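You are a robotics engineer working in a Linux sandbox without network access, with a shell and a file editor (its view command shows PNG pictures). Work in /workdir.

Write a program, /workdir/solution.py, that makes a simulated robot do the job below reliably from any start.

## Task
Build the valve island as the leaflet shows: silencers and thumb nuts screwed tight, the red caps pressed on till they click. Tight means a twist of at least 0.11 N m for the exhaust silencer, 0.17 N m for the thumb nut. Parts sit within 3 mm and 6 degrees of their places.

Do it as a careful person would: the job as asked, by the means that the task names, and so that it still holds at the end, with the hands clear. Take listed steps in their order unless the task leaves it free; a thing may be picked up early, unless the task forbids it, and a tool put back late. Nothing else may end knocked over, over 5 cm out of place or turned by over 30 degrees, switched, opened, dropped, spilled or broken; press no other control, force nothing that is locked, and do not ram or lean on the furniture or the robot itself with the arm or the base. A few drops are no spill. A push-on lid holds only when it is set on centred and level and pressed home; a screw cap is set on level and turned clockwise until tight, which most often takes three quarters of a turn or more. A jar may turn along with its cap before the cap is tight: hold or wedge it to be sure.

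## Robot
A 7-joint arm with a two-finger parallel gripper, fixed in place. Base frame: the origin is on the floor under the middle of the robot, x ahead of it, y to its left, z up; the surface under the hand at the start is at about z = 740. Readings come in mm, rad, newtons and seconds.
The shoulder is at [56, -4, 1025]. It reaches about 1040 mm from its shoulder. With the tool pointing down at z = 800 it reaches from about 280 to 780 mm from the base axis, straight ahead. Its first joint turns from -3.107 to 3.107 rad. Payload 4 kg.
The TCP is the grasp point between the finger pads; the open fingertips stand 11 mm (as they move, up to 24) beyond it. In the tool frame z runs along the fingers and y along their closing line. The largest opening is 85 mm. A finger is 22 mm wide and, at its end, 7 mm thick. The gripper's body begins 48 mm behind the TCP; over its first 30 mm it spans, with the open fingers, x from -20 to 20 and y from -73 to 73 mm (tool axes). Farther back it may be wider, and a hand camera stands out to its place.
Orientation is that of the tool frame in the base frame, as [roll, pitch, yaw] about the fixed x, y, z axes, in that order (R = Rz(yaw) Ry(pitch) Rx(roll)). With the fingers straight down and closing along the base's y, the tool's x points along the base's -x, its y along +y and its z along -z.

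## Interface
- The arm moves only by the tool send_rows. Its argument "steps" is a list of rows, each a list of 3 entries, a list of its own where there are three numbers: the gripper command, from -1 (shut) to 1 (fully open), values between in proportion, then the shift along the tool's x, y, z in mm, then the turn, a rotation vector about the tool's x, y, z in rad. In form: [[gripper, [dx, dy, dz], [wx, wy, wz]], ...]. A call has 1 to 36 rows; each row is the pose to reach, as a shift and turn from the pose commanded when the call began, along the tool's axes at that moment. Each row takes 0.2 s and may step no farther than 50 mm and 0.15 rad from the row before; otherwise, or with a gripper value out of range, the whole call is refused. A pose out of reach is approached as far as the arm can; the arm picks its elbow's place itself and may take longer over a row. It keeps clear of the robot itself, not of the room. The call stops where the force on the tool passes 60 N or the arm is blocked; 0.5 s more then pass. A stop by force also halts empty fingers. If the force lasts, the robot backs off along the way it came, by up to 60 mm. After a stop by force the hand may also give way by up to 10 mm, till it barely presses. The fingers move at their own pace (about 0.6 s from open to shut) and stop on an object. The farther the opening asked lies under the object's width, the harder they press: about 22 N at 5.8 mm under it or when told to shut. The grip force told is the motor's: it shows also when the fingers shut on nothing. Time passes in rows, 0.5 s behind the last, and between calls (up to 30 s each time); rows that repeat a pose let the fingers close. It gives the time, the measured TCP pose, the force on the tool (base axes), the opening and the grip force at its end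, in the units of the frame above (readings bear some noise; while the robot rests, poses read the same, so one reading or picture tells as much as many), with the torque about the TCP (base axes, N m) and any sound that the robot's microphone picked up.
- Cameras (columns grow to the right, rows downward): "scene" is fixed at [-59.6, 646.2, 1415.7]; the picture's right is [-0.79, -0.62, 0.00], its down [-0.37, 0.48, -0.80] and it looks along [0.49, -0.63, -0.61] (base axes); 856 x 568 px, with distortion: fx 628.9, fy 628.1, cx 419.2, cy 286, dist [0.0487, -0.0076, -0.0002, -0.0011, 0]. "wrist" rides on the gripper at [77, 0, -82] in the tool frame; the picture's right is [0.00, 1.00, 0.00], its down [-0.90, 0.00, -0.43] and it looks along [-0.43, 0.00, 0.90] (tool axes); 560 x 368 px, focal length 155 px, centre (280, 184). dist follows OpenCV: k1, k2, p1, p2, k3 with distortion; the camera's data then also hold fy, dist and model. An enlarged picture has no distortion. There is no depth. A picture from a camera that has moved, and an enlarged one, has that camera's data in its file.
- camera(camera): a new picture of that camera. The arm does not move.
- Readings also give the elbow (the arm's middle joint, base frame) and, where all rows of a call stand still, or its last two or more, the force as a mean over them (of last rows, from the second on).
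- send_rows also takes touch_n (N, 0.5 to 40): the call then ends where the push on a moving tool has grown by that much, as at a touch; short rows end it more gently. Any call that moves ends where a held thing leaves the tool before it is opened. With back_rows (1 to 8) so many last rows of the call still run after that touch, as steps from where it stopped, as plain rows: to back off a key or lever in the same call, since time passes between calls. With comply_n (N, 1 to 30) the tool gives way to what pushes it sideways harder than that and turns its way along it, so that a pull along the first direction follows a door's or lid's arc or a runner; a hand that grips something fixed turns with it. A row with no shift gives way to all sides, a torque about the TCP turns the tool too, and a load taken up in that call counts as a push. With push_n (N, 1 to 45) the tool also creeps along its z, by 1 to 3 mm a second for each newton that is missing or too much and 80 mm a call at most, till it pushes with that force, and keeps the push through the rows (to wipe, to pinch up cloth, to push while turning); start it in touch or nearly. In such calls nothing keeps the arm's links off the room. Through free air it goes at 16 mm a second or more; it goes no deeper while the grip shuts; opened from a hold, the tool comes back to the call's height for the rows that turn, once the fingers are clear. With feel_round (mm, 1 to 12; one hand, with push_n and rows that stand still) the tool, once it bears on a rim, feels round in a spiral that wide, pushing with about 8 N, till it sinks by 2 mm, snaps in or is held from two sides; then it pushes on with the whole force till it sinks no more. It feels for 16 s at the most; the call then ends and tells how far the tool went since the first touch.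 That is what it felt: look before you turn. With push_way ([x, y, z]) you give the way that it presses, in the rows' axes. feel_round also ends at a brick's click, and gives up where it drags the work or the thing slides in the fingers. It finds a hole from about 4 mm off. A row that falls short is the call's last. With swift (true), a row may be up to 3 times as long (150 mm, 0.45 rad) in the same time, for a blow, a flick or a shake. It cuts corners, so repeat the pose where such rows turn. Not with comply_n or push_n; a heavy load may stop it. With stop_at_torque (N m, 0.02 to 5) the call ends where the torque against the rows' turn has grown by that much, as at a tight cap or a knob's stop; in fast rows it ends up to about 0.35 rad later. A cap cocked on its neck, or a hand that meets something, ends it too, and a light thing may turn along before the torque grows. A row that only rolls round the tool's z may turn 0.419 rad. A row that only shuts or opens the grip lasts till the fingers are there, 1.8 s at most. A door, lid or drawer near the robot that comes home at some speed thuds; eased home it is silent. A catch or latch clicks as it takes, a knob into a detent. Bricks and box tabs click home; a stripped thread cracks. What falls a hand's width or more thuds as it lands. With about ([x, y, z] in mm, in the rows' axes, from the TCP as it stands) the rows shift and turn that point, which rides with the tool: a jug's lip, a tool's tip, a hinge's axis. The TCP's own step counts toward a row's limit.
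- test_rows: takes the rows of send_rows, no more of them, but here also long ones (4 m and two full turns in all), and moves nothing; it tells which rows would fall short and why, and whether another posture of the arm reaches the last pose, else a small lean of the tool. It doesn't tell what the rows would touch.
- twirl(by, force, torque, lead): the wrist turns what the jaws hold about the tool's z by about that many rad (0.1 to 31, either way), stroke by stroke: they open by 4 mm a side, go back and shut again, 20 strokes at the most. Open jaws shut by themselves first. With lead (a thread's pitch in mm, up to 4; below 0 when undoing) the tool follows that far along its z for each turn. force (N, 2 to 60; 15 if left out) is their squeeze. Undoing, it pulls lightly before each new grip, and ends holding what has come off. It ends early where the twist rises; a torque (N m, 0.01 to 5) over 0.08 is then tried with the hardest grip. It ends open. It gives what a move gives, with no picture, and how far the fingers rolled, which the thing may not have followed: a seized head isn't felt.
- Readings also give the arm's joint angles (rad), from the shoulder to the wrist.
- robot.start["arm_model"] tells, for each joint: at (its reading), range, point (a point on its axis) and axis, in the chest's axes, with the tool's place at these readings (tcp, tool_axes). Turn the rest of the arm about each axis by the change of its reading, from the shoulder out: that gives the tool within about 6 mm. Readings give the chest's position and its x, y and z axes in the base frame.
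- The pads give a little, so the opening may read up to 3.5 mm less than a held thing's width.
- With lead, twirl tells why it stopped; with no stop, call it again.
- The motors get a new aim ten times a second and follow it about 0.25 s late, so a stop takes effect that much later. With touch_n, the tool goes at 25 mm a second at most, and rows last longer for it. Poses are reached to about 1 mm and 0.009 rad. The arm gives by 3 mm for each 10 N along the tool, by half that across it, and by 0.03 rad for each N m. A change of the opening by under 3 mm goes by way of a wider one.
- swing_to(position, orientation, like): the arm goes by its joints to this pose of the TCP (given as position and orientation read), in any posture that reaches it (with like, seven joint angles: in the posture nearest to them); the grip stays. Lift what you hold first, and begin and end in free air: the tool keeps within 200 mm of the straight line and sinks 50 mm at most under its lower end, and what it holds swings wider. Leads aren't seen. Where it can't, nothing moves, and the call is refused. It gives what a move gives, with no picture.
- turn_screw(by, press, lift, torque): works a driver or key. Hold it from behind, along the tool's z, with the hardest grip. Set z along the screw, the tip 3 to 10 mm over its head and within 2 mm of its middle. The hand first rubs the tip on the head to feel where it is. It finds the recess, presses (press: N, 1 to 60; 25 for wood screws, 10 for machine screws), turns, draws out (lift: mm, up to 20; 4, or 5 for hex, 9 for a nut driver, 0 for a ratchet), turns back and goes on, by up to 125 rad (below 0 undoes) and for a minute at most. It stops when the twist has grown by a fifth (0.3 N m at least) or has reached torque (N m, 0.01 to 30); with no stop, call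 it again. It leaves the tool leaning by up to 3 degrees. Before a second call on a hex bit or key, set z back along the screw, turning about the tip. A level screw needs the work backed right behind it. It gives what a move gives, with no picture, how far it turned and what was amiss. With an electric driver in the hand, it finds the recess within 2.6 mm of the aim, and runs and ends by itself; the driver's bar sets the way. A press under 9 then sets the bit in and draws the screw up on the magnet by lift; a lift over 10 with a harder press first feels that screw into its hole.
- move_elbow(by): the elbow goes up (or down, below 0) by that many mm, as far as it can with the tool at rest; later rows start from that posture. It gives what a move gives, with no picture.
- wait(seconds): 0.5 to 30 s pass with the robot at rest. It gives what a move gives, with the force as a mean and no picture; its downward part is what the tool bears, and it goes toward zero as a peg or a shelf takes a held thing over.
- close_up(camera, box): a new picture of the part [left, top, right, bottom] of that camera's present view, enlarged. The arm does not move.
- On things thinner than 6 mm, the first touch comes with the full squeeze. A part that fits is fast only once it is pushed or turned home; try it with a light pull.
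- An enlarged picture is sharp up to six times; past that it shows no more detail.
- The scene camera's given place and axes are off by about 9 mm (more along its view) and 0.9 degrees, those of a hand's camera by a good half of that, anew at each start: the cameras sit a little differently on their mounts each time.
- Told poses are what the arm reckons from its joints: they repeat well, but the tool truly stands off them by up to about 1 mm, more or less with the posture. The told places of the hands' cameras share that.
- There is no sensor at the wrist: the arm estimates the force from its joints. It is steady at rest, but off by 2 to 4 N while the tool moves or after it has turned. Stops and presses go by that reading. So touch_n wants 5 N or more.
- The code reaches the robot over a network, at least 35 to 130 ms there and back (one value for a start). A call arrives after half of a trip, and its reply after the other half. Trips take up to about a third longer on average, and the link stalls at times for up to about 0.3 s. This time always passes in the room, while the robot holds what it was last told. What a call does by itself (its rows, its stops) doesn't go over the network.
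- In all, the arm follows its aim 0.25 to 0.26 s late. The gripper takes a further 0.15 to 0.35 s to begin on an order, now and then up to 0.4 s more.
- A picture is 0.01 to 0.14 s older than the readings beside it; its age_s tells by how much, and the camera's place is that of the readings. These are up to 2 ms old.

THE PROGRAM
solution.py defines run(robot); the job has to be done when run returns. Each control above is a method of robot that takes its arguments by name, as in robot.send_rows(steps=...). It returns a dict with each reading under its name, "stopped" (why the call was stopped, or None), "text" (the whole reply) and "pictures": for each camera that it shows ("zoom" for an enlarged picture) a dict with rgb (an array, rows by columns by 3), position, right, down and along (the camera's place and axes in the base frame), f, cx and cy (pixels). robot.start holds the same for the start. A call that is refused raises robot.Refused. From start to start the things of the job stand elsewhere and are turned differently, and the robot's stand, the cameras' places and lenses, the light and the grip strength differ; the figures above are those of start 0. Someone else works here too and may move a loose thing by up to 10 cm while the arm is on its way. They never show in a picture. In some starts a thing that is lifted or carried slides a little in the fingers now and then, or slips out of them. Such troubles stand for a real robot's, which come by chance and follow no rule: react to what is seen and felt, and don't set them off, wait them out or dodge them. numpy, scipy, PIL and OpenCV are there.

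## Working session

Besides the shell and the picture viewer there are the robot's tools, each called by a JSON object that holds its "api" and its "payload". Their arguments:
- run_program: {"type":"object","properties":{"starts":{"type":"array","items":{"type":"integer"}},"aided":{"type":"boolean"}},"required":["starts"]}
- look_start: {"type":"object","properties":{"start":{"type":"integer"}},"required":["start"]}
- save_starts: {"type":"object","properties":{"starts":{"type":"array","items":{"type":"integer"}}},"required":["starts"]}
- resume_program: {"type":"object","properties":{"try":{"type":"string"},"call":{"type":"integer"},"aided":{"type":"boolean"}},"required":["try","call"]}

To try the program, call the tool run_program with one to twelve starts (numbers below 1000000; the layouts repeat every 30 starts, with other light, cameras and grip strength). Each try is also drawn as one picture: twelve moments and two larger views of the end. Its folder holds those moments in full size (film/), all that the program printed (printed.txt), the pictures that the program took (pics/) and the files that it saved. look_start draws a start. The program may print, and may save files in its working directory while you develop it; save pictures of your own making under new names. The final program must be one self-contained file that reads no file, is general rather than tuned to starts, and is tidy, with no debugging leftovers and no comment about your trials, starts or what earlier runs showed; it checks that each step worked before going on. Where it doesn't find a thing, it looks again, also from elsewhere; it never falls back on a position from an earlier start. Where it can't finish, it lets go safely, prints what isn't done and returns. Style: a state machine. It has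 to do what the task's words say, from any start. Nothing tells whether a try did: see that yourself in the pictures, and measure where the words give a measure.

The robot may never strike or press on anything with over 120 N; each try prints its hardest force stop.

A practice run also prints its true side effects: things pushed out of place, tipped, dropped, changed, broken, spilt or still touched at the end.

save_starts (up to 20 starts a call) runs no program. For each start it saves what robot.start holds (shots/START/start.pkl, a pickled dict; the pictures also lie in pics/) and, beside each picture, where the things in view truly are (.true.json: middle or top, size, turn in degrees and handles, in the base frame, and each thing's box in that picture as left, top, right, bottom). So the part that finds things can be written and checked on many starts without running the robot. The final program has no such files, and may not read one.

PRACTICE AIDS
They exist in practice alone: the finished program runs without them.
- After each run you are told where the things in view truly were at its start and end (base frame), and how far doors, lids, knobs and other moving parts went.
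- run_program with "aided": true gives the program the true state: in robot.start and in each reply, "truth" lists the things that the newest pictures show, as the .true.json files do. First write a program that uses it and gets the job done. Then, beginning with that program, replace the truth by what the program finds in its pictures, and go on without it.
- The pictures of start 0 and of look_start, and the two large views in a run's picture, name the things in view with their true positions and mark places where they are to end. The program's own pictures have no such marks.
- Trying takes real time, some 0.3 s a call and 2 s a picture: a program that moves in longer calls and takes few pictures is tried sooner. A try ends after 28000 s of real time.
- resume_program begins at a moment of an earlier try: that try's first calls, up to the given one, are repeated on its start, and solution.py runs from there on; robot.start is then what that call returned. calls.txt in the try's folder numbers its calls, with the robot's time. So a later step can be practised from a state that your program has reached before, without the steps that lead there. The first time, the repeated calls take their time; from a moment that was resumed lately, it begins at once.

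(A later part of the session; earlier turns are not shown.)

```bash
cd /workdir && cat src/a_base.py src/b_shapes.py src/c_view.py
```

```text
"""Builds the valve island that the leaflet shows.

The hand camera is calibrated on the manifold, the bench is surveyed, and a state machine
takes each part through: find, pick, (set down nearer or upright), fit, check.
Lengths are in mm and angles in rad; poses are 4 x 4 matrices in the base frame.
"""
import re
from copy import copy
from functools import lru_cache
from itertools import product

import cv2
import numpy as np
from numpy.lib.stride_tricks import sliding_window_view
from scipy.optimize import least_squares
from scipy.spatial import ConvexHull
from scipy.spatial.transform import Rotation


class Trouble(Exception):
    """A step did not go as planned; the state machine decides what follows."""


# ---------------------------------------------------------------- geometry

X, Y, Z = np.eye(3)


def pose(position=(0, 0, 0), rotation=None):
    matrix = np.eye(4)
    matrix[:3, 3] = position
    if rotation is not None:
        matrix[:3, :3] = rotation
    return matrix


def rot(vector):
    return Rotation.from_rotvec(vector).as_matrix()


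def rotvec(matrix):
    return Rotation.from_matrix(matrix[:3, :3]).as_rotvec()


def turn(vector):
    return pose(rotation=rot(vector))


def shift(x=0.0, y=0.0, z=0.0):
    return pose((x, y, z))


def inverse(matrix):
    return pose(-matrix[:3, :3].T @ matrix[:3, 3], matrix[:3, :3].T)


def apply(matrix, points):
    return np.asarray(points, float) @ matrix[:3, :3].T + matrix[:3, 3]


def norm(vector):
    return np.linalg.norm(vector, axis=-1)


def unit(vector):
    return vector / np.maximum(norm(vector)[..., None], 1e-12)


def wrap(angle):
    return (angle + np.pi) % (2 * np.pi) - np.pi


def heading(vector):
    return np.arctan2(vector[1], vector[0])


def ramp(value, low, high):
    """0 at low, 1 at high, in proportion between them."""
    return np.clip((value - low) / (high - low), 0, 1)


DOWN = turn(np.pi * X)


def pointing_down(position, yaw, lean=(0, 0, 0)):
    """A tool pose with the fingers down, then leant by a level rotation vector."""
    return pose(position) @ turn(lean) @ turn(yaw * Z) @ DOWN


def bend(first, second):
    """The shortest rotation vector that takes one unit vector to another."""
    axis = np.cross(first, second)
    if norm(axis) < 1e-6:
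        return np.pi * (first @ second < 0) * unit(np.cross(first, (0.0, 1.0, 0.0)))
    return unit(axis) * np.arctan2(norm(axis), first @ second)


def yaw_and_lean(tool):
    """The inverse of pointing_down."""
    lean = bend(-Z, tool[:3, 2])
    return heading(rot(-lean) @ tool[:3, 0]), lean


# ---------------------------------------------------------------- shapes


class Solid:
    """A convex piece of a shape. A plain piece does not have the shape's colour."""

    def __init__(self, corners, plain=False):
        self.corners, self.plain = np.array(corners, float), plain
        self.hull = ConvexHull(self.corners)
        self.planes = np.unique(self.hull.equations.round(5), axis=0)

    def edges(self):
        """Each edge with the normals of the faces on its two sides."""
        for face, neighbours in enumerate(self.hull.neighbors):
            for k, other in enumerate(neighbours):
                sides = self.hull.equations[[face, other], :3]
                if other > face and sides[0] @ sides[1] < 0.9999:
                    yield *self.corners[np.delete(self.hull.simplices[face], k)], sides


def box(xs, ys, zs, plain=False):
    return Solid(list(product(xs, ys, zs)), plain)


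def lathe(*profile, at=(0, 0), plain=False, sides=24):
    """A round piece from its (radius, height) profile."""
    angles = np.arange(sides) * 2 * np.pi / sides
    circle = np.c_[np.cos(angles), np.sin(angles)] * np.pi / sides / np.sin(np.pi / sides)
    return Solid([(*(at + r * c), z) for r, z in profile for c in circle], plain)


def spot(radius, z, at=(0, 0), plain=True):
    """A round mark or the mouth of a hole on a level face."""
    return lathe((radius, z - 0.08), (radius, z + 0.08), at=at, plain=plain, sides=16)


class Shape:
    """A rigid body made of convex solids, with points along their edges."""

    def __init__(self, *solids, spacing=2.0):
        self.solids = solids
        self.planes = np.vstack([solid.planes for solid in solids])
        self.firsts = np.cumsum([0] + [len(solid.planes) for solid in solids[:-1]])
        self.plain = np.array([solid.plain for solid in solids])
        self.corners = np.vstack([solid.corners for solid in solids])
        self.middle = (self.corners.min(0) + self.corners.max(0)) / 2
        self.half = self.corners.max(0) - self.middle
        self.radius = norm(self.corners - self.middle).max()
        points, steps, sides, shares = [], [], [], []
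        for start, end, normals in (edge for solid in solids for edge in solid.edges()):
            count = int(np.ceil(norm(end - start) / spacing))
            points += [start + (end - start) * (k + 0.5) / count for k in range(count)]
            steps += [(end - start) / count] * count
            sides += [normals] * count
            shares += [min(45 / norm(end - start), 1)] * count  # long edges must not outvote short
        self.points, self.steps = np.array(points), np.array(steps)
        self.sides, self.shares = np.array(sides), np.array(shares)
        self.sharp = np.sum(self.sides[:, 0] * self.sides[:, 1], axis=1) < 0.85

    def heights(self, place):
        """The lowest and the highest z of the shape at a pose."""
        z = self.corners @ place[2, :3] + place[2, 3]
        return z.min(), z.max()

    def distance(self, points):
        """How far points lie outside the shape at least; below 0 inside."""
        heights = points @ self.planes[:, :3].T + self.planes[:, 3]
        return np.maximum.reduceat(heights, self.firsts, axis=1).min(axis=1)

    def cast(self, eye, points, grow=-0.02):
        """The first solid on each ray from the eye, and its range (1 at the point itself)."""
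        rate = (points - eye) @ self.planes[:, :3].T + 1e-9
        reach = (grow - self.planes[:, :3] @ eye - self.planes[:, 3]) / rate
        enter = np.maximum.reduceat(np.where(rate < 0, reach, 0), self.firsts, axis=1)
        leave = np.minimum.reduceat(np.where(rate > 0, reach, np.inf), self.firsts, axis=1)
        enter[enter >= leave] = np.inf
        return enter.argmin(axis=1), enter.min(axis=1)

    def outline(self, eye):
        """The edge points in sight of an eye, and which of them lie on a silhouette."""
        facing = np.einsum("nsk,nk->ns", self.sides, eye - self.points) > 0
        rim = facing[:, 0] != facing[:, 1]
        index = np.flatnonzero(rim | (facing[:, 0] & self.sharp))
        index = index[self.cast(eye, self.points[index])[1] >= 1]
        return index, rim[index]

    def rests(self):
        """The poses in which the shape lies still on a level surface."""
        volumes = [solid.hull.volume for solid in self.solids]
        weight = np.average([s.corners.mean(0) for s in self.solids], axis=0, weights=volumes)
        hull = Shape(Solid(self.corners), spacing=1e3)
        for *normal, offset in hull.planes:
            normal = unit(np.array(normal))
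            foot = weight - normal * (normal @ weight + offset - 0.01)
            if hull.distance(foot[None])[0] < 0.011:
                rest = turn(bend(normal, -Z))
                yield shift(*-apply(rest, self.middle)[:2], -offset) @ rest


class Kind:
    """A sort of thing: its shape (standing on its foot), its colour and how it can lie."""

    def __init__(self, name, colour, shape, round_=False, twins=(), loose=True):
        self.name, self.colour, self.shape = name, colour, shape
        self.round, self.loose = round_, loose
        self.twins = [np.eye(4)] + [pose(shape.middle) @ turn(np.pi * axis) @ pose(-shape.middle)
                                    for axis in twins]
        self.rests = [np.eye(4)]
        for rest in shape.rests() if loose else ():
            if not any(self.lie_alike(rest @ twin, known)
                       for twin in self.twins for known in self.rests):
                self.rests.append(rest)

    def lie_alike(self, first, second):
        return norm((first[2, :3] - second[2, :3])[2 * self.round:]) < 0.15

    def yaws(self, rest):
        """The turns about the vertical in which a rest looks different."""
        if self.round and abs(rest[2, 2]) > 0.99:
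            return [0.0]
        half = any(norm((rest @ twin)[2, :3] - rest[2, :3]) < 0.1 for twin in self.twins[1:])
        count = int(max(self.shape.radius * 1.1, 16))
        return np.arange(0, np.pi if half else 2 * np.pi, np.pi / (count // 2))


class Thing:
    """A kind of thing at a pose, with the mark that it earned when it was seen there."""

    def __init__(self, kind, place, mark=1.0):
        self.kind, self.shape, self.mark = kind, kind.shape, mark
        self.place = max((place @ twin for twin in kind.twins), key=lambda p: round(p[2, 2], 3))

    @property
    def upright(self):
        return self.place[2, 2] > 0.95

    @property
    def middle(self):
        return apply(self.place, self.shape.middle)



STEM = np.array([0.0, 13.0, 62.0])
POCKETS = [-70.0, -35.0, 0.0, 35.0, 70.0]
PORTS = [(-140.0, 8.0), (140.0, 8.0)]
STUDS = [(-101.0, -14.0), (101.0, -14.0)]
STUD_TOP = 44.0
MANIFOLD_HEIGHT = 31.0
TRAY_FLOOR = 4.0
BAR_REST = 16.0

BODY = box((-10, 10), (-26, 26), (0, 28))
VALVE = Shape(BODY, lathe((4.5, 28), (4.5, 60.8), (3.4, 62), at=STEM[:2], plain=True, sides=16))
GREEN = Kind("green valve", "green", VALVE)
ORANGE = Kind("orange valve", "orange", VALVE)
BLOCK = Kind("blanking block", "bright", Shape(BODY), twins=(X, Y, Z))
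SILENCER = Kind("silencer", "bronze", round_=True, shape=Shape(
    lathe((3.8, 0), (4.5, 1), (4.5, 8.4), sides=16), lathe((11.1, 8.4), (11.1, 19.7)),
    lathe((8.9, 19.7), (7.1, 39.8), (5, 42))))
NUT = Kind("thumb nut", "dark", round_=True, shape=Shape(
    lathe((6.6, 0), (6.6, 8.4)), lathe((12.6, 8.4), (12.6, 17.8)), spot(3.8, 17.8, plain=False),
    spot(3.8, 0, plain=False)))
COIL = Kind("coil", "dark", round_=True, twins=(X,), shape=Shape(
    lathe((11.5, 0), (11.5, 8.6)), lathe((11.5, 8.6), (11.5, 15.9), plain=True),
    lathe((11.5, 15.9), (11.5, 24.6)), spot(5, 24.6, plain=False), spot(5, 0, plain=False)))
CAP = Kind("red cap", "red", round_=True, shape=Shape(
    lathe((8.5, 0), (8.5, 11.5), (7, 13)), spot(4.8, 0, plain=False)))
BAR = Kind("clamp bar", "blue", twins=(X, Y, Z), shape=Shape(
    box((-112, 112), (-8, 8), (0, 8)),
    *[spot(3.6, z, (x, 0)) for x, _ in STUDS for z in (0, 8)], spacing=4))
PARTS = [SILENCER, GREEN, ORANGE, BLOCK, BAR, NUT, COIL, CAP]

RINGS = Shape(*[spot(4.4, 0, (x, y)) for x in POCKETS for y in (-14, 0, 14)], spacing=3)
MANIFOLD = Kind("manifold", None, loose=False, shape=Shape(
    box((-157, 157), (-32.5, 32.5), (-MANIFOLD_HEIGHT, 0)),
    box((-83.5, 83.5), (-29.7, 29.7), (0, 6)), box((-175, -157), (-10, 10), (-26, -5)),
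    *[lathe((3, 0), (3, STUD_TOP), at=at, sides=8) for at in STUDS], spacing=6))
TRAY = Kind("tray", "slate", loose=False, twins=(Z,), shape=Shape(
    box((-120, 120), (-145, 145), (0, TRAY_FLOOR)),
    *[box((115 * s, 120 * s), (-145, 145), (0, 10)) for s in (-1, 1)],
    *[box((-120, 120), (140 * s, 145 * s), (0, 10)) for s in (-1, 1)], spacing=10))
TRAY_OUTLINE = Kind("tray", "slate", loose=False, twins=(Z,), shape=Shape(
    box((-120, 120), (-145, 145), (0, 9)), spacing=10))
BIN = Kind("bin", "yellow", loose=False, shape=Shape(Solid(
    [(x, y, z) for x in (-75, 75) for y, z in ((0, 0), (0, 60), (55, 125), (230, 125), (230, 0))]),
    spacing=10))
LEAFLET = Kind("leaflet", "bright", loose=False, shape=Shape(Solid(
    [(x, y, z) for x in (-210, 210) for y, z in ((0, 0), (4, 0), (153, 264), (157, 264))]),
    spacing=10))
HOLDER = Kind("holder", "grey", loose=False, twins=(Z,), shape=Shape(
    box((-47, 47), (-17.5, 17.5), (0, 12)),
    *[spot(5, 12, (x, 0), plain=False) for x in (-30, 30)], spacing=4))
REST = Kind("bar rest", "dark", loose=False, twins=(Z,), shape=Shape(
    box((-65, 65), (-22.5, 22.5), (0, 4)),
    *[box((50 * s, 60 * s), (-21, 21), (4, BAR_REST)) for s in (-1, 1)], spacing=4))
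STRAYS = {colour: Kind("unknown thing", colour, loose=False, shape=Shape(
    lathe((radius, 0), (radius, height), sides=8), spacing=8))
    for colour, radius, height in (("red", 10, 20), ("bronze", 14, 42), ("green", 24, 45),
                                   ("orange", 24, 45), ("blue", 30, 70))}


def fingertip(gap):
    """How far the fingertips stand beyond the TCP at an opening."""
    return np.sqrt(57.15 ** 2 - (gap / 2 - 5.3) ** 2) - 32.85


@lru_cache(maxsize=None)
def hand_shape(gap, whole=True):
    """The gripper in the tool frame; the whole of it has the camera and the wrist too."""
    tip, inner = fingertip(gap), gap / 2
    knee = np.array([np.interp(gap, (0, 30, 85), way) for way in ((63, 68, 71), (-63, -69, -87))])
    solids = [Solid([(x, side * y, z) for x, side in product((-20, 20), (-1, 1))
                     for y, z in ((24, -48), (43, -72), (40, -100))])]
    if whole:
        solids += [lathe((39, -330), (39, -100), sides=10), box((-54, -31), (-16, 16), (-121, -82)),
                   box((64, 97), (-22, 22), (-114, -84)), box((32, 73), (-45, 45), (-164, -138))]
    for side in (-1, 1):
        def piece(half_width, *section):
            return Solid([(x, side * y, z) for x in (-half_width, half_width) for y, z in section])
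        solids += [
            piece(11, (inner, tip), (inner + 7.5, tip), (inner, tip - 37.5),
                  (inner + 7.5, tip - 37.5)),
            piece(7, (inner + 7.5, tip - 6.5), (inner + 12, tip - 6.5), (inner + 14.5, tip - 37),
                  (inner + 7.5, tip - 37)),
            piece(19.5, (inner, tip - 38), (inner + 14, tip - 38), (inner + 16, tip - 48),
                  (22, -82), (6, -76)),
            piece(12.5, (inner + 10, tip - 37), (inner + 27, tip - 38), (inner + 33, tip - 47),
                  knee, knee - 7, (30, -90))]
    return Shape(*solids, spacing=7)


# ---------------------------------------------------------------- pictures

CAMERA_MOUNT = pose((76.9, 0, -80.85), rot(-0.4453 * Y) @ rot(np.pi / 2 * Z))
WRIST_PICTURE = np.array([560, 368])
WRIST_FOCAL = 155.1
FULL_GAP = 85.0

# hue, half its range (degrees) and least saturation
HUES = {"red": (357, 15, 0.33), "orange": (20, 8, 0.38), "bronze": (39, 11, 0.33),
        "yellow": (48, 9, 0.45), "green": (135, 32, 0.25), "blue": (212, 14, 0.5),
        "slate": (218, 12, 0.24)}


def sample(image, pixels):
    """Bilinear values of an image at an array of pixels (n x m x 2)."""
    pixels = np.clip(pixels, -1e4, 1e4).astype(np.float32)
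    return cv2.remap(image, pixels[..., 0], pixels[..., 1], cv2.INTER_LINEAR,
                     borderMode=cv2.BORDER_REPLICATE)


def blur(image, sigma):
    return cv2.GaussianBlur(image, (0, 0), sigma)


def grid(xs, ys):
    return np.dstack(np.meshgrid(xs, ys)).astype(float)


def colour_map(rgb, colour, ground):
    """How far each pixel has a colour, from 0 to 1; ground is the bench's brightness."""
    hue, saturation, value = cv2.split(cv2.cvtColor(rgb, cv2.COLOR_RGB2HSV))
    if colour == "dark":
        return ramp(value / ground, 0.8, 0.6) * ramp(saturation, 0.45, 0.3)
    if colour == "grey":
        return ramp(value / ground, 0.88, 0.78) * ramp(saturation, 0.3, 0.2)
    if colour == "bright":
        return ramp(value / ground, 1.06, 1.18) * ramp(saturation, 0.25, 0.17)
    middle, width, least = HUES[colour]
    return (ramp(abs((hue - middle + 180) % 360 - 180), width + 2, width - 2)
            * ramp(saturation, least - 0.08, least + 0.08))


class View:
    """A picture with the pose of its camera. Screens are things that may hide a part of it."""

    def __init__(self, picture, correction=np.eye(4), tint=np.ones(3), gap=None):
        self.rgb = (np.asarray(picture["rgb"]) / tint).astype(np.float32)
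        axes = np.array([picture["right"], picture["down"], picture["along"]], float).T
        self.told = pose(picture["position"], Rotation.from_matrix(axes).as_matrix())
        self.tool = self.told @ inverse(CAMERA_MOUNT)
        self.focal = picture["f"]
        self.centre = np.array([picture["cx"], picture["cy"]]) - 0.5
        self.screens = [] if gap is None else [(hand_shape(round(gap), False), self.tool)]
        self.pose = self.told @ correction

    @property
    def eye(self):
        return self.pose[:3, 3]

    def behind(self, things):
        """The same view with more things that screen it."""
        view = copy(self)
        view.screens = self.screens + [(thing.shape, thing.place) for thing in things]
        return view

    def project(self, points):
        local = (points - self.eye) @ self.pose[:3, :3]
        return local[..., :2] / np.maximum(local[..., 2:], 1e-3) * self.focal + self.centre

    def rays(self, pixels):
        return (pixels - self.centre) / self.focal @ self.pose[:3, :2].T + self.pose[:3, 2]

    def on_level(self, point, z):
        """Where the ray through a point meets the level plane at height z."""
        return self.eye + (point - self.eye) * (z - self.eye[2]) / (point[2] - self.eye[2])

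    def scale(self, point):
        """Pixels per mm at a point."""
        return self.focal / max((point - self.eye) @ self.pose[:3, 2], 1.0)

    def shows(self, points):
        """Which points are inside the picture and not screened."""
        pixels = self.project(points)
        shown = np.all((pixels >= 1) & (pixels <= np.array(self.rgb.shape[1::-1]) - 2), axis=-1)
        for shape, place in self.screens:
            back = inverse(place)
            shown[shown] = shape.cast(apply(back, self.eye), apply(back, points[shown]),
                                      grow=0.8)[1] > 1
        return shown

    def resample(self, points):
        """The picture at a regular array of points, and which of them it shows."""
        pixels = self.project(points)
        coarse = points[::3, ::3]
        shown = self.shows(coarse.reshape(-1, 3)).reshape(coarse.shape[:2])
        shown = shown.repeat(3, 0).repeat(3, 1)[:points.shape[0], :points.shape[1]]
        steps = norm(np.diff(pixels, axis=1))[shown[:, 1:]]
        smooth = blur(self.rgb, max(0.4 * np.median(steps), 0.3)) if len(steps) else self.rgb
        return sample(smooth, pixels), shown

    def plan(self, cells, z):
        """The picture as it falls on the cells of a level plane."""
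        return self.resample(np.dstack([cells, np.full(cells.shape[:2], z)]))

    def facing(self, point, step, half):
        """The view turned to a point, with pixels of step mm there, and which are valid."""
        view, way = copy(self), point - self.eye
        view.pose = pose(self.eye, rot(bend(self.pose[:3, 2], unit(way))) @ self.pose[:3, :3])
        view.focal, view.centre = norm(way) / step, np.full(2, float(half))
        cells = grid(np.arange(2 * half + 1), np.arange(2 * half + 1))
        view.rgb, valid = self.resample(self.eye + norm(way) * view.rays(cells))
        return view, valid


class Trace:
    """The edges of a shape as a view should show them."""

    def __init__(self, shape, place, view):
        self.shape, self.place, self.view = shape, place, view
        self.eye = apply(inverse(place), view.eye)
        index, self.rim = shape.outline(self.eye)
        self.local, self.steps = shape.points[index], shape.steps[index]
        self.points = apply(place, self.local)
        self.pixels = view.project(self.points)
        along = view.project(self.points + self.steps @ place[:3, :3].T) - self.pixels
        self.normals = unit(along)[:, ::-1] * (1, -1)
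        self.weights = norm(along) * np.where(self.rim, 1.0, 0.5) * shape.shares[index]

    def probes(self, depth, colour):
        """Points on both sides of the silhouettes, whether they have the colour, and weights.

        Of a bright thing only the top is brighter than the bench, so its sides do not count."""
        rim = self.local[self.rim]
        across = depth * unit(np.cross(rim - self.eye, self.steps[self.rim]))
        points = np.vstack([rim + across, rim - across])
        solid, reach = self.shape.cast(self.eye, points)
        coloured = np.isfinite(reach) & ~self.shape.plain[solid]
        weights = np.tile(self.weights[self.rim], 2)
        if colour == "bright":
            hits = apply(self.place, self.eye + np.minimum(reach, 9)[:, None] * (points - self.eye))
            weights[coloured & (hits[:, 2] < self.shape.heights(self.place)[1] - 1)] *= 0.01
        return apply(self.place, points), coloured, weights

    def match(self, reach):
        """Looks across each edge, up to reach mm, for the edge in the picture."""
        scale = self.view.scale(apply(self.place, self.shape.middle))
        span = max(reach * scale, 1.3)
        step = max(span / 12, 0.35)
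        offsets = step * np.arange(-int(span / step) - 3, int(span / step) + 4)
        line = self.pixels[:, None] + offsets[:, None] * self.normals[:, None]
        along = self.normals[:, None, ::-1] * (1, -1) * max(0.4 * scale, 1)
        profile = sum(sample(self.view.rgb, line + k * along) for k in (-1, 0, 1)) / 3
        profile = cv2.GaussianBlur(profile, (5, 1), 1.0)
        slope = norm(profile[:, 3:-1] - profile[:, 1:-3])
        contrast = norm(profile[:, 4:] - profile[:, :-4]) / (norm(profile[:, 2:-2]) + 40)
        peaks = (slope[:, 1:-1] >= slope[:, :-2]) & (slope[:, 1:-1] > slope[:, 2:])
        appeal = (peaks * np.sqrt(contrast[:, 1:-1])
                  * np.exp(-(offsets[3:-3] / span) ** 2))
        rows, best = np.arange(len(line)), appeal.argmax(axis=1) + 1
        left, top, right = (slope[rows, best + k] for k in (-1, 0, 1))
        self.offsets = offsets[best + 2] + step * (right - left) / (
            2 * np.maximum(2 * top - left - right, 1e-6))
        self.shown = self.view.shows(self.points)
        self.found = (ramp(contrast[rows, best], 0.02, 0.08) * peaks[rows, best - 1]
                      * self.shown)
        self.targets = self.pixels + np.clip(self.offsets, -span, span)[:, None] * self.normals
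        self.slack = max(0.25 * span, 0.4)
        return self

    def misses(self, place, view=None):
        """How far the edges of the shape at a pose miss the edges found, in pixels."""
        pixels = (view or self.view).project(apply(place, self.local))
        return np.sum((pixels - self.targets) * self.normals, axis=1)


def nudge(place, frame, change):
    """A pose shifted and turned by six numbers in the axes of a frame."""
    return frame @ pose(change[:3], rot(change[3:])) @ inverse(frame) @ place


def refine(shape, place, views, give, axes=np.eye(3), reaches=(2.5, 1.5, 0.8, 0.6)):
    """Fits a shape to the edges in the views. Give: how far it may shift and turn (axes)."""
    frame, give = pose(apply(place, shape.middle), axes), np.array(give, float)
    free = np.flatnonzero(give)
    change = np.zeros(6)
    for reach in reaches:
        traces = [Trace(shape, nudge(place, frame, change), view).match(reach) for view in views]
        trust = np.concatenate([t.found * np.minimum(t.weights / 6, 1) for t in traces])
        slack = np.concatenate([np.full(len(t.local), t.slack) for t in traces])

        def misses(change):
            moved = nudge(place, frame, change)
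            return np.concatenate([trace.misses(moved) for trace in traces]) / slack

        miss = misses(change)
        slopes = np.array([misses(change + 1e-3 * give * row) - miss
                           for row in np.eye(6)[free]]).T * 1e3
        step = np.zeros(len(free))
        for _ in range(4):
            weighed = slopes.T * trust / (1 + (miss + slopes @ step) ** 2)
            step = -np.linalg.solve(weighed @ slopes + np.eye(len(free)),
                                    weighed @ miss + change[free] / give[free])
        change[free] += step * give[free]
    return nudge(place, frame, change)


def judge(kind, place, view):
    """A mark from 0 to 1 for a thing being at a pose, and the share of it that is in sight."""
    coarse = max(kind.shape.radius / 120, 1)
    trace = Trace(kind.shape, place, view).match(0.9 * coarse)
    weights = trace.weights * trace.shown
    if weights.sum() < 0.15 * trace.weights.sum():
        return 0.0, 0.0
    scale = view.scale(apply(place, kind.shape.middle))
    near = ramp(abs(trace.offsets) / max(0.7 * coarse * scale, 1), 1.2, 0.6)
    mark = np.average(trace.found * near, weights=weights)
    if kind.colour:
        points, coloured, share = trace.probes(1.8 * coarse, kind.colour)
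        share = share * view.shows(points) + 1e-9
        rgb = sample(view.rgb, view.project(points)[None])
        colour = colour_map(rgb, kind.colour, np.median(rgb[0, ~coloured].max(axis=1)) + 1)[0]
        mark = 0.6 * mark + 0.4 * (np.average(colour[coloured], weights=share[coloured])
                                   - np.average(colour[~coloured], weights=share[~coloured]))
    return mark, weights.sum() / trace.weights.sum()


class Patch:
    """The edges and colours about a point of a view, for trying many poses on them."""

    def __init__(self, view, point, radius, slide):
        self.step = max(radius / 32, 1.0)
        self.slide = int(slide / self.step)
        self.half = int(1.25 * radius / self.step) + self.slide + 4
        self.view, self.valid = view.facing(point, self.step, self.half)
        logs = np.log(blur(self.view.rgb, 0.5) + 15)
        gx, gy = np.gradient(logs, axis=1), np.gradient(logs, axis=0)
        total = np.sqrt(np.sum(gx ** 2 + gy ** 2, axis=2)) + 1e-6
        ridge = ramp(total, 0.03, 0.13) * (total / cv2.dilate(total, np.ones((3, 3)))) ** 2
        self.edges = [blur(ridge * (norm(gx * np.cos(a) + gy * np.sin(a)) / total) ** 6, 0.8)
                      for a in np.arange(8) * np.pi / 8]

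    def search(self, kind, places):
        """Slides each pose over the patch. Gives (mark, pose), the best first."""
        ground = np.median(self.view.rgb.max(axis=2)[self.valid]) + 1
        colour = colour_map(self.view.rgb, kind.colour, ground) if kind.colour else 0 * self.valid
        layers = (np.array([*self.edges, colour]) * self.valid).astype(np.float32)
        size = 2 * self.slide + 1
        windows = sliding_window_view(layers, (size, size), axis=(1, 2))
        results = []
        for place in places:
            trace = Trace(kind.shape, place, self.view)
            points, coloured, share = trace.probes(1.8 * self.step, kind.colour)
            share = np.where(coloured, share / share[coloured].sum(),
                             -share / share[~coloured].sum())
            layer = np.r_[np.round(heading(trace.normals.T) * 8 / np.pi) % 8, np.full(len(share), 8)]
            pixels = np.vstack([trace.pixels, self.view.project(points)]) - self.slide
            columns, rows = np.clip(np.round(pixels), 0, windows.shape[1] - 1).astype(int).T
            weights = np.r_[1.5 * trace.weights / trace.weights.sum(), 0.7 * share]
            marks = np.tensordot(weights.astype(np.float32),
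                                 windows[layer.astype(int), rows, columns], 1)
            best = np.array(np.unravel_index(marks.argmax(), marks.shape))[::-1] - self.slide
            middle = apply(place, kind.shape.middle)
            ray = self.view.rays(self.view.project(middle) + best)
            moved = self.view.on_level(self.view.eye + ray, middle[2])
            results.append((marks.max(), pose(moved - middle) @ place))
        return sorted(results, key=lambda result: -result[0])
```

```bash
cd /workdir && cat src/d_arm.py src/e_find.py src/f_bench.py
```

```text
# ---------------------------------------------------------------- the arm

POSE_SCATTER = np.array([0.35, 0.003])  # of the tool about its command: mm, rad
GIVE = 0.6  # of the arm and its servos along the tool, mm per N


class Arm:
    """Moves the tool through poses of the base frame and keeps track of the commanded pose."""

    def __init__(self, robot):
        self.robot = robot
        model, chest = robot.start["arm_model"], np.array(robot.start["chest position"])
        joints = chest + model["point"]
        self.shoulder = np.array([*joints[0, :2], joints[1, 2]])
        self.upper, self.fore = norm(joints[3] - joints[1]), norm(joints[5] - joints[3])
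        self.hand = norm(joints[5] - chest - model["tcp"])
        self.limits = np.array(model["range"])
        self.correction, self.tint = np.eye(4), np.ones(3)
        self.bias, self.pictures = np.zeros(3), 0
        self.opening, self.clicked = FULL_GAP, False
        self.aim, self.doubt = np.eye(4), np.ones(2)
        self.take(robot.start)
        self.seen(robot.start["pictures"]["wrist"])

    # readings

    def take(self, reply, expected=None):
        """Notes a reply; True if the tool is where it was expected.

        Readings scatter about the commanded pose, which is therefore filtered from them."""
        self.reply = reply
        self.gap, self.joints = reply["finger_gap"], np.array(reply["joint angles"])
        self.stopped = reply.get("stopped") or ""
        self.clicked |= any(sound in str(reply.get("heard")) for sound in ("click", "snap"))
        self.force = np.array(reply.get("mean force") or reply["contact_force"])
        self.tool = pose(np.array(reply["position"]) + self.bias,
                         Rotation.from_euler("xyz", reply["orientation"]).as_matrix())
        if expected is None:
            self.aim, self.doubt = self.tool.copy(), 9 * POSE_SCATTER ** 2
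            return False
        off, twist = self.tool[:3, 3] - expected[:3, 3], rotvec(self.tool @ inverse(expected))
        self.doubt += (self.doubt[1] * norm(expected[:3, 3] - self.aim[:3, 3]) ** 2 + 0.002, 1e-7)
        agrees = np.array([norm(off) < 3 + 2 * np.sqrt(self.doubt[0]), norm(twist) < 0.02])
        gain = np.where(agrees, self.doubt / (self.doubt + POSE_SCATTER ** 2), 1)
        self.aim = pose(expected[:3, 3] + gain[0] * off, rot(gain[1] * twist) @ expected[:3, :3])
        self.doubt = gain * POSE_SCATTER ** 2
        if self.stopped:
            self.aim[:3, 3], self.doubt[0] = self.tool[:3, 3], 4.0
        return agrees.all() and not self.stopped

    def seen(self, picture):
        """Makes a view of a hand picture, and keeps the readings in step with its pose."""
        view = View(picture, self.correction, self.tint, self.gap)
        self.pictures += 1
        change = (view.tool[:3, 3] - self.reply["position"] - self.bias) / min(self.pictures, 12)
        self.bias = self.bias + change
        self.aim[:3, 3] += change
        self.tool = view.tool
        return view

    def look(self, point=None, zoom=1.0):
        """A hand picture, enlarged about a point."""
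        if point is None:
            return self.seen(self.robot.camera(camera="wrist")["pictures"]["wrist"])
        local = apply(inverse(self.tool @ CAMERA_MOUNT @ self.correction), point)
        half = WRIST_PICTURE / 2 / zoom
        middle = local[:2] / max(local[2], 1.0) * WRIST_FOCAL + WRIST_PICTURE / 2
        middle = np.clip(middle, half, WRIST_PICTURE - half)
        frame = [int(round(v)) for v in (*(middle - half), *(middle + half))]
        return self.seen(self.robot.close_up(camera="wrist", box=frame)["pictures"]["zoom"])

    # reach

    def reaches(self, tool):
        """Whether the arm takes a tool pose with its elbow up, away from its limits."""
        wrist = tool[:3, 3] - self.hand * tool[:3, 2] - self.shoulder
        cosine = (wrist @ wrist - self.upper ** 2 - self.fore ** 2) / (2 * self.upper * self.fore)
        elbow = np.arccos(np.clip(cosine, -1, 1))
        pitch = (np.arctan2(norm(wrist[:2]), wrist[2])
                 - np.arctan2(self.fore * np.sin(elbow), self.upper + self.fore * np.cos(elbow)))
        local = (rot(heading(wrist) * Z) @ rot((pitch + elbow) * Y)).T @ tool[:3, :3]
        roll = np.arctan(local[1, 2] / (local[0, 2] + 1e-9))
        local = rot(-roll * Z) @ local
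        flex = np.arctan2(local[0, 2], local[2, 2])
        spin = wrap(np.pi - heading((rot(-flex * Y) @ local)[:, 0]))
        angles = np.array([heading(wrist), pitch, 0, elbow, -roll, flex, spin])
        return bool(np.all(angles > self.limits[:, 0] + 0.1) and elbow > 0.35 and abs(spin) < 2.7
                    and np.all(angles < self.limits[:, 1] - 0.05) and abs(self.spin(tool)) < 2.7
                    and (norm(wrist[:2]) > 270 or wrist[2] > 0))

    def outward(self, point):
        return np.r_[point[:2] - self.shoulder[:2], 0.0]

    def spin(self, tool):
        """The tool's yaw against the outward direction; the last joint follows this closely."""
        return wrap(yaw_and_lean(tool)[0] - heading(self.outward(tool[:3, 3])))

    def arc(self, start, end, count):
        """Poses from start to end round the shoulder, turning the way the last joint allows."""
        def polar(tool):
            way = self.outward(tool[:3, 3])
            lean = rot(-heading(way) * Z) @ yaw_and_lean(tool)[1]
            return np.r_[heading(way), norm(way), tool[2, 3], self.spin(tool), lean]

        first, last = polar(start), polar(end)
        first[3] = self.joints[6] + wrap(first[3] - self.joints[6])
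        poses = []
        for azimuth, radius, z, spin, *lean in np.linspace(first, last, count + 1)[1:]:
            round_ = rot(azimuth * Z)
            x, y, _ = self.shoulder + radius * round_[:, 0]
            poses.append(pointing_down((x, y, z), azimuth + spin, round_ @ lean))
        return poses

    def swing(self, start, end, finer=1):
        """An arc in steps that a row may take, or finer."""
        poses = [start] + self.arc(start, end, 12)
        steps = [inverse(a) @ b for a, b in zip(poses, poses[1:])]
        rows = 12 * max(max(norm(s[:3, 3]) / 45, norm(rotvec(s)) / 0.14) for s in steps)
        return self.arc(start, end, finer * int(np.ceil(rows + 1e-6)))

    @staticmethod
    def line(start, end, step):
        """Poses along a straight line, at most step apart."""
        way, twist = end[:3, 3] - start[:3, 3], rotvec(end @ inverse(start))
        count = int(np.ceil(max(norm(way) / step, norm(twist) / 0.12, 1e-6)))
        return [pose(start[:3, 3] + way * t, rot(twist * t) @ start[:3, :3])
                for t in np.linspace(0, 1, count + 1)[1:]]

    # motion

    def rows(self, poses):
        local = [inverse(self.aim) @ target for target in poses]
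        grip = float(np.clip(2 * self.opening / FULL_GAP - 1, -1, 1))
        return [[grip, p[:3, 3].tolist(), rotvec(p).tolist()] for p in local]

    def follow(self, poses, **options):
        """Goes through the poses; True if nothing stopped the move."""
        while poses:
            too_far = [norm(rotvec(inverse(self.aim) @ p)) > 2.9 for p in poses[:36]]
            count = (too_far + [True]).index(True)
            reply = self.robot.send_rows(steps=self.rows(poses[:count]), **options)
            if not self.take(reply, poses[count - 1]):
                return False
            poses = poses[count:]
        return True

    def go(self, poses):
        """Goes through the poses, and makes up for a small miss at the end."""
        if self.follow(poses):
            return
        near = norm(self.tool[:3, 3] - poses[-1][:3, 3]) < 15 and norm(self.force) < 10
        if self.stopped or not near or not self.straight(poses[-1]):
            raise Trouble(self.stopped or "the arm fell short")

    def straight(self, target, step=20.0, **options):
        return self.follow(self.line(self.aim, target, step), **options)

    def grip(self, opening):
        self.opening = opening
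        self.follow([self.aim])

    def push(self, force, rows=8, **options):
        """Presses along the tool with a force."""
        self.take(self.robot.send_rows(steps=self.rows([self.aim] * rows), push_n=force, **options))

    def ease(self):
        """Takes most of the push off what the tool bears on."""
        bearing = -self.force @ self.tool[:3, 2]
        if bearing > 6:
            self.follow([self.aim @ shift(z=-GIVE * (bearing - 3))])

    def twirl(self, angle, **options):
        """Turns a part in strokes; gives the twist that it ended at, or 0 if it turned freely."""
        self.take(self.robot.twirl(by=float(angle), **options))
        self.opening = self.gap
        told = re.search(r"about ([\d.]+) N m", self.stopped)
        return float(told[1]) if told else options["torque"] * ("rose to" in self.stopped)

    def raise_elbow(self):
        if abs(self.joints[2]) > 0.35:
            self.take(self.robot.move_elbow(by=200), self.aim)


# ---------------------------------------------------------------- finding things

GOOD_MARK, SURE_MARK = 0.62, 0.82


def pocket_pattern(yaw, step):
    """The manifold's dark pocket frames and rings in plan, and the area that they lie in."""
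    cells = grid(*[np.arange(-100, 100.1, 0.5)] * 2) @ rot(yaw * Z)[:2, :2]
    x, y = cells[..., 0], abs(cells[..., 1])
    across = abs((x + 17.5) % 35 - 17.5)
    frames = (across < 14) & (y < 30) & ~((across < 10.5) & (y < 26.5))
    rings = (np.hypot(across, (y + 7) % 14 - 7) < 4.4) & (y < 21)
    every = slice(None, None, int(2 * step))
    pattern = blur(((frames | rings) & (abs(x) < 87.5)).astype(np.float32), 1.4 * step)
    area = ((abs(x) < 92) & (y < 34)).astype(np.float32)[every, every]
    pattern = (pattern[every, every] - pattern[every, every][area > 0].mean()) * area
    return pattern / np.sqrt(np.sum(pattern ** 2)), area


def spot_manifold(view, near, reach, yaws, step):
    """The best (mark, pose) of the pocket pattern about a point, up to a half turn."""
    span = np.arange(-reach - 100, reach + 100, step)
    cells = grid(span, span) + near[:2]
    rgb, shown = view.plan(cells, near[2] + 2)
    grey = np.log(rgb[..., 1] + 10)
    grey = (blur(grey, 15 / step) - grey) * shown
    found = []
    for yaw in yaws:
        pattern, area = pocket_pattern(yaw, step)
        energy = np.maximum(cv2.matchTemplate(grey ** 2, area, cv2.TM_CCORR), 0)
        marks = cv2.matchTemplate(grey, pattern, cv2.TM_CCORR) / np.sqrt(energy + 12 / step ** 2)
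        _, mark, _, (column, row) = cv2.minMaxLoc(marks)
        found.append((mark, shift(*cells[row, column] + 100, near[2]) @ turn(yaw * Z)))
    return max(found, key=lambda result: result[0])


def trace_rings(view, guess):
    """The manifold's rings as found in a close view, or None if not all of them are there."""
    yaws = heading(guess[:, 0]) + np.radians(np.arange(-6, 6.1, 1.5))
    for rise in (0, -8, 8, -16, 16):
        _, found = spot_manifold(view, guess[:3, 3] + rise * Z, 60, yaws, 1.0)
        for slip in (0, -35, 35, -70, 70):
            place = refine(RINGS, found @ shift(slip), [view], (3, 3, 8, 0.02, 0.02, 0.02),
                           reaches=(4, 3, 2, 1, 0.6))
            trace = Trace(RINGS, place, view).match(0.6)
            hits, rows = trace.found * (abs(trace.offsets) < 1.1), np.round(trace.local[:, 0] / 35)
            if all(hits[rows == row].mean() > 0.6 for row in np.unique(rows)):
                return trace
    return None


def calibrate(traces):
    """The hand camera's true pose on its mount, the manifold's pose, and the worst misfit.

    The arm's own pose is a little off in each view, so each view may give a little."""
    def small(numbers):
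        return pose(numbers[:3], rot(numbers[3:6] / 400))

    def manifold(numbers):
        return shift(*numbers[6:9]) @ first @ turn(numbers[9] / 400 * Z)

    def misses(numbers):
        rows = [numbers[:6] / 5, numbers[10:] / 0.4]
        for trace, error in zip(traces, numbers[10:].reshape(-1, 6)):
            view = copy(trace.view)
            view.pose = view.told @ small(numbers) @ small(error)
            rows.append(trace.found * trace.misses(manifold(numbers), view) / 0.4)
        return np.concatenate(rows)

    first = pose(traces[0].place[:3, 3], rot(heading(traces[0].place[:, 0]) * Z))
    numbers = least_squares(misses, np.zeros(10 + 6 * len(traces))).x
    return small(numbers), manifold(numbers), abs(numbers[10:]).max()


def colour_cast(view):
    """The tint of what is grey in a view."""
    pixels = view.rgb.reshape(-1, 3) + 1
    grey = pixels[np.ptp(pixels, axis=1) < 0.3 * pixels.max(axis=1)]
    return np.median(grey / grey.mean(axis=1, keepdims=True), axis=0)


def facing_front(place, views):
    """The manifold's pose or its half turn, whichever has the ports and studs where seen."""
    marks = Kind("ports and studs", None, loose=False, shape=Shape(
        *[spot(6, 0, at) for at in PORTS], *MANIFOLD.shape.solids[-2:]))
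    return max((place, place @ turn(np.pi * Z)),
               key=lambda guess: sum(np.prod(judge(marks, guess, view)) for view in views))


BLOB_SIZES = {"red": 5, "bronze": 7, "dark": 7, "green": 11, "orange": 11, "bright": 11, "blue": 9,
              "grey": 16}


def blobs(view, middle, reach, sizes, step=2.0):
    """The (colour, point) of each blob of about its colour's size on a level plane."""
    span = np.arange(-reach, reach, step)
    cells = grid(span, span) + middle[:2]
    rgb, shown = view.plan(cells, middle[2])
    if not shown.any():
        return []
    value = np.where(shown, rgb.max(axis=2), np.median(rgb.max(axis=2)[shown]))
    ground = cv2.medianBlur(np.clip(value, 1, 255).astype(np.uint8), 45)
    found = []
    for colour, size in sizes.items():
        layer = (colour_map(rgb, colour, ground) * shown).astype(np.float32)
        layer = cv2.morphologyEx(layer, cv2.MORPH_OPEN, np.ones((4, 4)))
        response = blur(layer, size / step) - blur(layer, 3 * size / step)
        peaks = (response > 0.16) & (response == cv2.dilate(response, np.ones((11, 11))))
        found += [(response[row, column] + (colour == "blue") - (colour == "grey"), colour,
                   np.r_[cells[row, column], middle[2]]) for row, column in np.argwhere(peaks)]
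    return [blob[1:] for blob in sorted(found, key=lambda blob: -blob[0])]


def marked(kind, place, views):
    """The mark over several views; it is less for a thing that none of them shows well."""
    places = [place] if len(views) == 1 else [
        refine(kind.shape, place, [view], (0.4, 0.4, 0.4, 0, 0, 0), reaches=(1.5, 0.8))
        for view in views]
    marks, shares = np.array([judge(kind, *pair) for pair in zip(places, views)]).T
    enough = 0.6 if kind.loose else 0.3
    return marks @ shares / max(shares.sum(), 1e-6) * min(shares.max() / enough, 1)


def settle(kind, place, views, reaches=(3, 2, 1.3, 0.8)):
    """Fits a thing that lies on a level surface."""
    size = max(kind.shape.radius / 60, 1)
    spin = 0 if kind.round and abs(place[2, 2]) > 0.99 else 0.2
    place = refine(kind.shape, place, views, (3 * size, 3 * size, 0, 0, 0, spin),
                   reaches=size * np.array(reaches))
    return Thing(kind, place, marked(kind, place, views))


def identify(views, point, kinds, floors):
    """The thing that best explains a blob of the first view, or None."""
    found = []
    for kind in kinds:
        patch = Patch(views[0], point, kind.shape.radius, max(0.8 * kind.shape.radius, 14))
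        tops = []
        for rest, floor in product(kind.rests, floors):
            height = apply(rest, kind.shape.middle)[2]
            if height < 60:
                x, y, _ = views[0].on_level(point, floor + height)
                tops += patch.search(kind, [shift(x, y, floor) @ turn(yaw * Z) @ rest
                                            for yaw in kind.yaws(rest)])[:2]
        tops.sort(key=lambda top: -top[0])
        found += [settle(kind, place, views) for mark, place in tops[:6]
                  if mark > max(0.75 * tops[0][0], 0.45)]
    return max(found, key=lambda thing: thing.mark + 0.05 * thing.upright, default=None)


def find_large(kind, views, points, yaws, floor):
    """A large thing near one of the points, or None. Its picture changes as it is shifted."""
    found = []
    for view, point in product(views, points):
        place = shift(*point[:2], floor) @ turn(np.median(yaws) * Z)
        for slide in (130, 50):
            middle = apply(place, kind.shape.middle)
            if not view.shows(apply(place, kind.shape.points)).mean() > 0.3:
                break
            turned = [pose((*middle[:2], floor), rot(yaw * Z)) @ shift(*-kind.shape.middle[:2])
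                      for yaw in yaws]
            _, place = Patch(view, middle, kind.shape.radius, slide).search(kind, turned)[0]
        else:
            found.append(settle(kind, place, views, (4, 2.5, 1.5, 0.8, 0.5)))
    best = max(found, key=lambda thing: thing.mark, default=None)
    return best if best and best.mark > 0.33 else None


def fit_in_hand(shape, place, view):
    """Fits a held part that is very nearly at a pose."""
    return refine(shape, place, [view], (0.6, 0.3, 0.6, 0, 0.01, 0), view.tool[:3, :3],
                  (1.0, 0.7, 0.6))


def find_in_hand(kind, expected, view):
    """The pose of a held part, which may have slid or turned between the pads, or None."""
    axes = view.tool[:3, :3]
    place = fit_in_hand(kind.shape, expected, view)
    mark = judge(kind, place, view)[0]
    if mark > 0.75:
        return place
    frame = pose(apply(expected, kind.shape.middle), axes)
    tries = [nudge(expected, frame, np.array([x, 0, z, 0, angle, 0]))
             for x, z, angle in product((-5, 0, 5), (-4, 0, 4, 8), (-0.4, -0.2, 0, 0.2, 0.4))]
    fits = [refine(kind.shape, guess, [view], (3, 0.3, 3, 0, 0.15, 0), axes) for guess in tries]
    other = fit_in_hand(kind.shape, max(fits, key=lambda fit: judge(kind, fit, view)[0]), view)
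    if judge(kind, other, view)[0] > max(mark + 0.08, GOOD_MARK):
        return other
    return place if mark > 0.5 else None


def find_seated(thing, views):
    """A part on its seat as the views show it; it may stand higher or lower than thought."""
    spin = 0 if thing.kind.round else 0.02
    fits = [refine(thing.shape, shift(z=rise) @ thing.place, views, (0.4, 0.4, 3, 0.02, 0.02, spin))
            for rise in (0, -3, 3, 7)]
    return max((Thing(thing.kind, fit, marked(thing.kind, fit, views)) for fit in fits),
               key=lambda seen: seen.mark)


# ---------------------------------------------------------------- the bench

WORK_AREA = np.array([(-610, -235), (590, 440)])  # searched, about the manifold


class Bench:
    """What is known to be on the bench."""

    def __init__(self, frame):
        self.frame = frame  # on the manifold, with y away from the robot
        self.manifold = Thing(MANIFOLD, frame)
        self.scenery, self.fitted, self.loose = [], [], []

    @property
    def level(self):
        return self.frame[2, 3] - MANIFOLD_HEIGHT

    def things(self, but=None):
        return [thing for thing in (self.manifold, *self.scenery, *self.fitted, *self.loose)
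                if thing is not but]

    def parts(self, kind):
        return [thing for thing in self.loose if thing.kind is kind]

    def at(self, x, y, z=0.0):
        """A point given along and across the manifold, and above the bench."""
        return apply(self.frame, (x, y, z - MANIFOLD_HEIGHT))

    def covers(self, point, margin=0):
        local = apply(inverse(self.frame), point)[:2]
        return np.all(local > WORK_AREA[0] - margin) and np.all(local < WORK_AREA[1] + margin)

    def floor(self, point):
        """The height of the bench or of the tray's floor under a point."""
        return self.level + TRAY_FLOOR * any(
            thing.kind is TRAY and np.all(abs(apply(inverse(thing.place), point)[:2]) < (117, 142))
            for thing in self.scenery)

    def screens(self, but=None):
        """The things whose outlines are known well enough to tell what they hide."""
        return [thing for thing in self.things(but) if thing.kind not in (TRAY, *STRAYS.values())]

    def screened(self, views, point, but=None):
        """The views that show a point, each behind the things that may hide it."""
        near = [thing for thing in self.screens(but)
                if norm(thing.middle - point) < thing.shape.radius + 150]
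        return [view.behind(near) for view in views if view.shows(point[None])[0]]

    def find_scenery(self, views):
        """Finds the tray, the bin and the leaflet; True if all are known."""
        yaws = heading(self.frame[:, 0]) + np.radians(np.arange(-24, 25, 4))
        for kind in (TRAY, BIN, LEAFLET):
            if not any(thing.kind is kind for thing in self.scenery):
                if kind is LEAFLET:
                    points = [self.at(x, y) for x in (-180, 0, 180) for y in (200, 300)]
                else:
                    points = [point for view in views for _, point in blobs(
                        view, self.at(0, 100, 10), 800, {kind.colour: 50}, step=12.0)[:2]
                        if self.covers(point)]
                looks = TRAY_OUTLINE if kind is TRAY else kind
                thing = find_large(looks, views, points, yaws, self.level)
                self.scenery += [Thing(kind, thing.place, thing.mark)] if thing else []
        return len(self.scenery) == 3

    def update(self, view, middle, reach):
        """Checks the loose things about a point against a view, and adds new ones."""
        for thing in list(self.loose):
            if (norm(thing.middle[:2] - middle[:2]) < reach and thing.kind is not REST
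                    and thing in self.loose):
                self.check(thing, [view])
        self.discover(view, middle, reach)

    def discover(self, view, middle, reach):
        """Adds the things that a view shows about a point."""
        plane = np.r_[middle[:2], self.level + TRAY_FLOOR + 1]
        for colour, point in blobs(view.behind(self.screens()), plane, reach, BLOB_SIZES):
            if self.covers(point, 30) and view.behind(self.screens()).shows(point[None])[0]:
                self.explain(colour, point, view)

    def check(self, thing, views, afresh=False):
        """Follows a thing that a view shows well; asks again what it is, if that is in doubt."""
        views = self.screened(views, thing.middle, but=thing)
        if not views or views[0].shows(apply(thing.place, thing.shape.points[::5])).mean() < 0.7:
            return
        seen = thing if thing.kind in STRAYS.values() else settle(thing.kind, thing.place, views)
        if afresh or seen.mark < SURE_MARK:
            other = self.identify(thing.kind.colour, thing.middle, views)
            seen = other if other and other.mark > seen.mark + 0.03 else seen
        self.loose.remove(thing)
        if seen.mark > GOOD_MARK and seen.kind is thing.kind:
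            thing.place, thing.mark = seen.place, seen.mark
            self.add(thing)
        elif seen.mark > GOOD_MARK:
            self.add(seen)

    def identify(self, colour, point, views):
        floors = [self.floor(point)] + [self.level + BAR_REST] * (colour == BAR.colour)
        return identify(views, point, [kind for kind in (*PARTS, HOLDER) if kind.colour == colour],
                        floors)

    def explain(self, colour, point, view):
        """Adds the thing that a blob is, if it is one."""
        views, floor = self.screened([view], point), self.floor(point)
        thing = self.identify(colour, point, views) if views else None
        if thing and thing.mark > GOOD_MARK:
            self.add(thing)
        elif colour in STRAYS and (colour != BAR.colour or floor == self.level):
            x, y, _ = view.on_level(point, floor + 12)
            if self.clearances(STRAYS[colour].shape, shift(x, y, floor + 10)).min() > 0:
                self.add(Thing(STRAYS[colour], shift(x, y, floor), 0.0))

    def add(self, thing):
        """Notes a thing, unless a surer one takes up the same room."""
        clashes = [other for other in self.things() if other.kind not in (REST, TRAY, LEAFLET, BIN)
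                   and gap_between(thing.shape, thing.place, other.shape, other.place) < -2]
        if self.covers(thing.middle) and all(
                other in self.loose and other.mark < thing.mark for other in clashes):
            self.loose = [other for other in self.loose if other not in clashes] + [thing]
            if thing.kind is BAR and thing.place[2, 3] > self.level + BAR_REST - 3:
                self.loose = [other for other in self.loose if other.kind is not REST and (
                    other is thing or gap_between(REST.shape, shift(z=-BAR_REST) @ thing.place,
                                                  other.shape, other.place) > -3)]
                self.loose.append(Thing(REST, shift(z=-BAR_REST) @ thing.place))

    def clearances(self, shape, place, but=None):
        """How far a shape at a pose stays from each thing that is near it."""
        middle = apply(place, shape.middle)
        low = shape.heights(place)[0]
        return np.array([gap_between(shape, place, thing.shape, thing.place)
                         for thing in self.things(but)
                         if norm(thing.middle - middle) < thing.shape.radius + shape.radius + 30
                         and thing.shape.heights(thing.place)[1] > low - 30] + [30.0])


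def gap_between(first, first_place, second, second_place):
    """The gap between two shapes, up to 30 mm; below 0 if they overlap."""
    gap, relative = 30.0, inverse(first_place) @ second_place
    for shape, other, change in ((first, second, relative), (second, first, inverse(relative))):
        points = apply(change, other.points)
        points = points[np.all(abs(points - shape.middle) < shape.half + gap, axis=1)]
        gap = min(gap, shape.distance(points).min()) if len(points) else gap
    return gap
```

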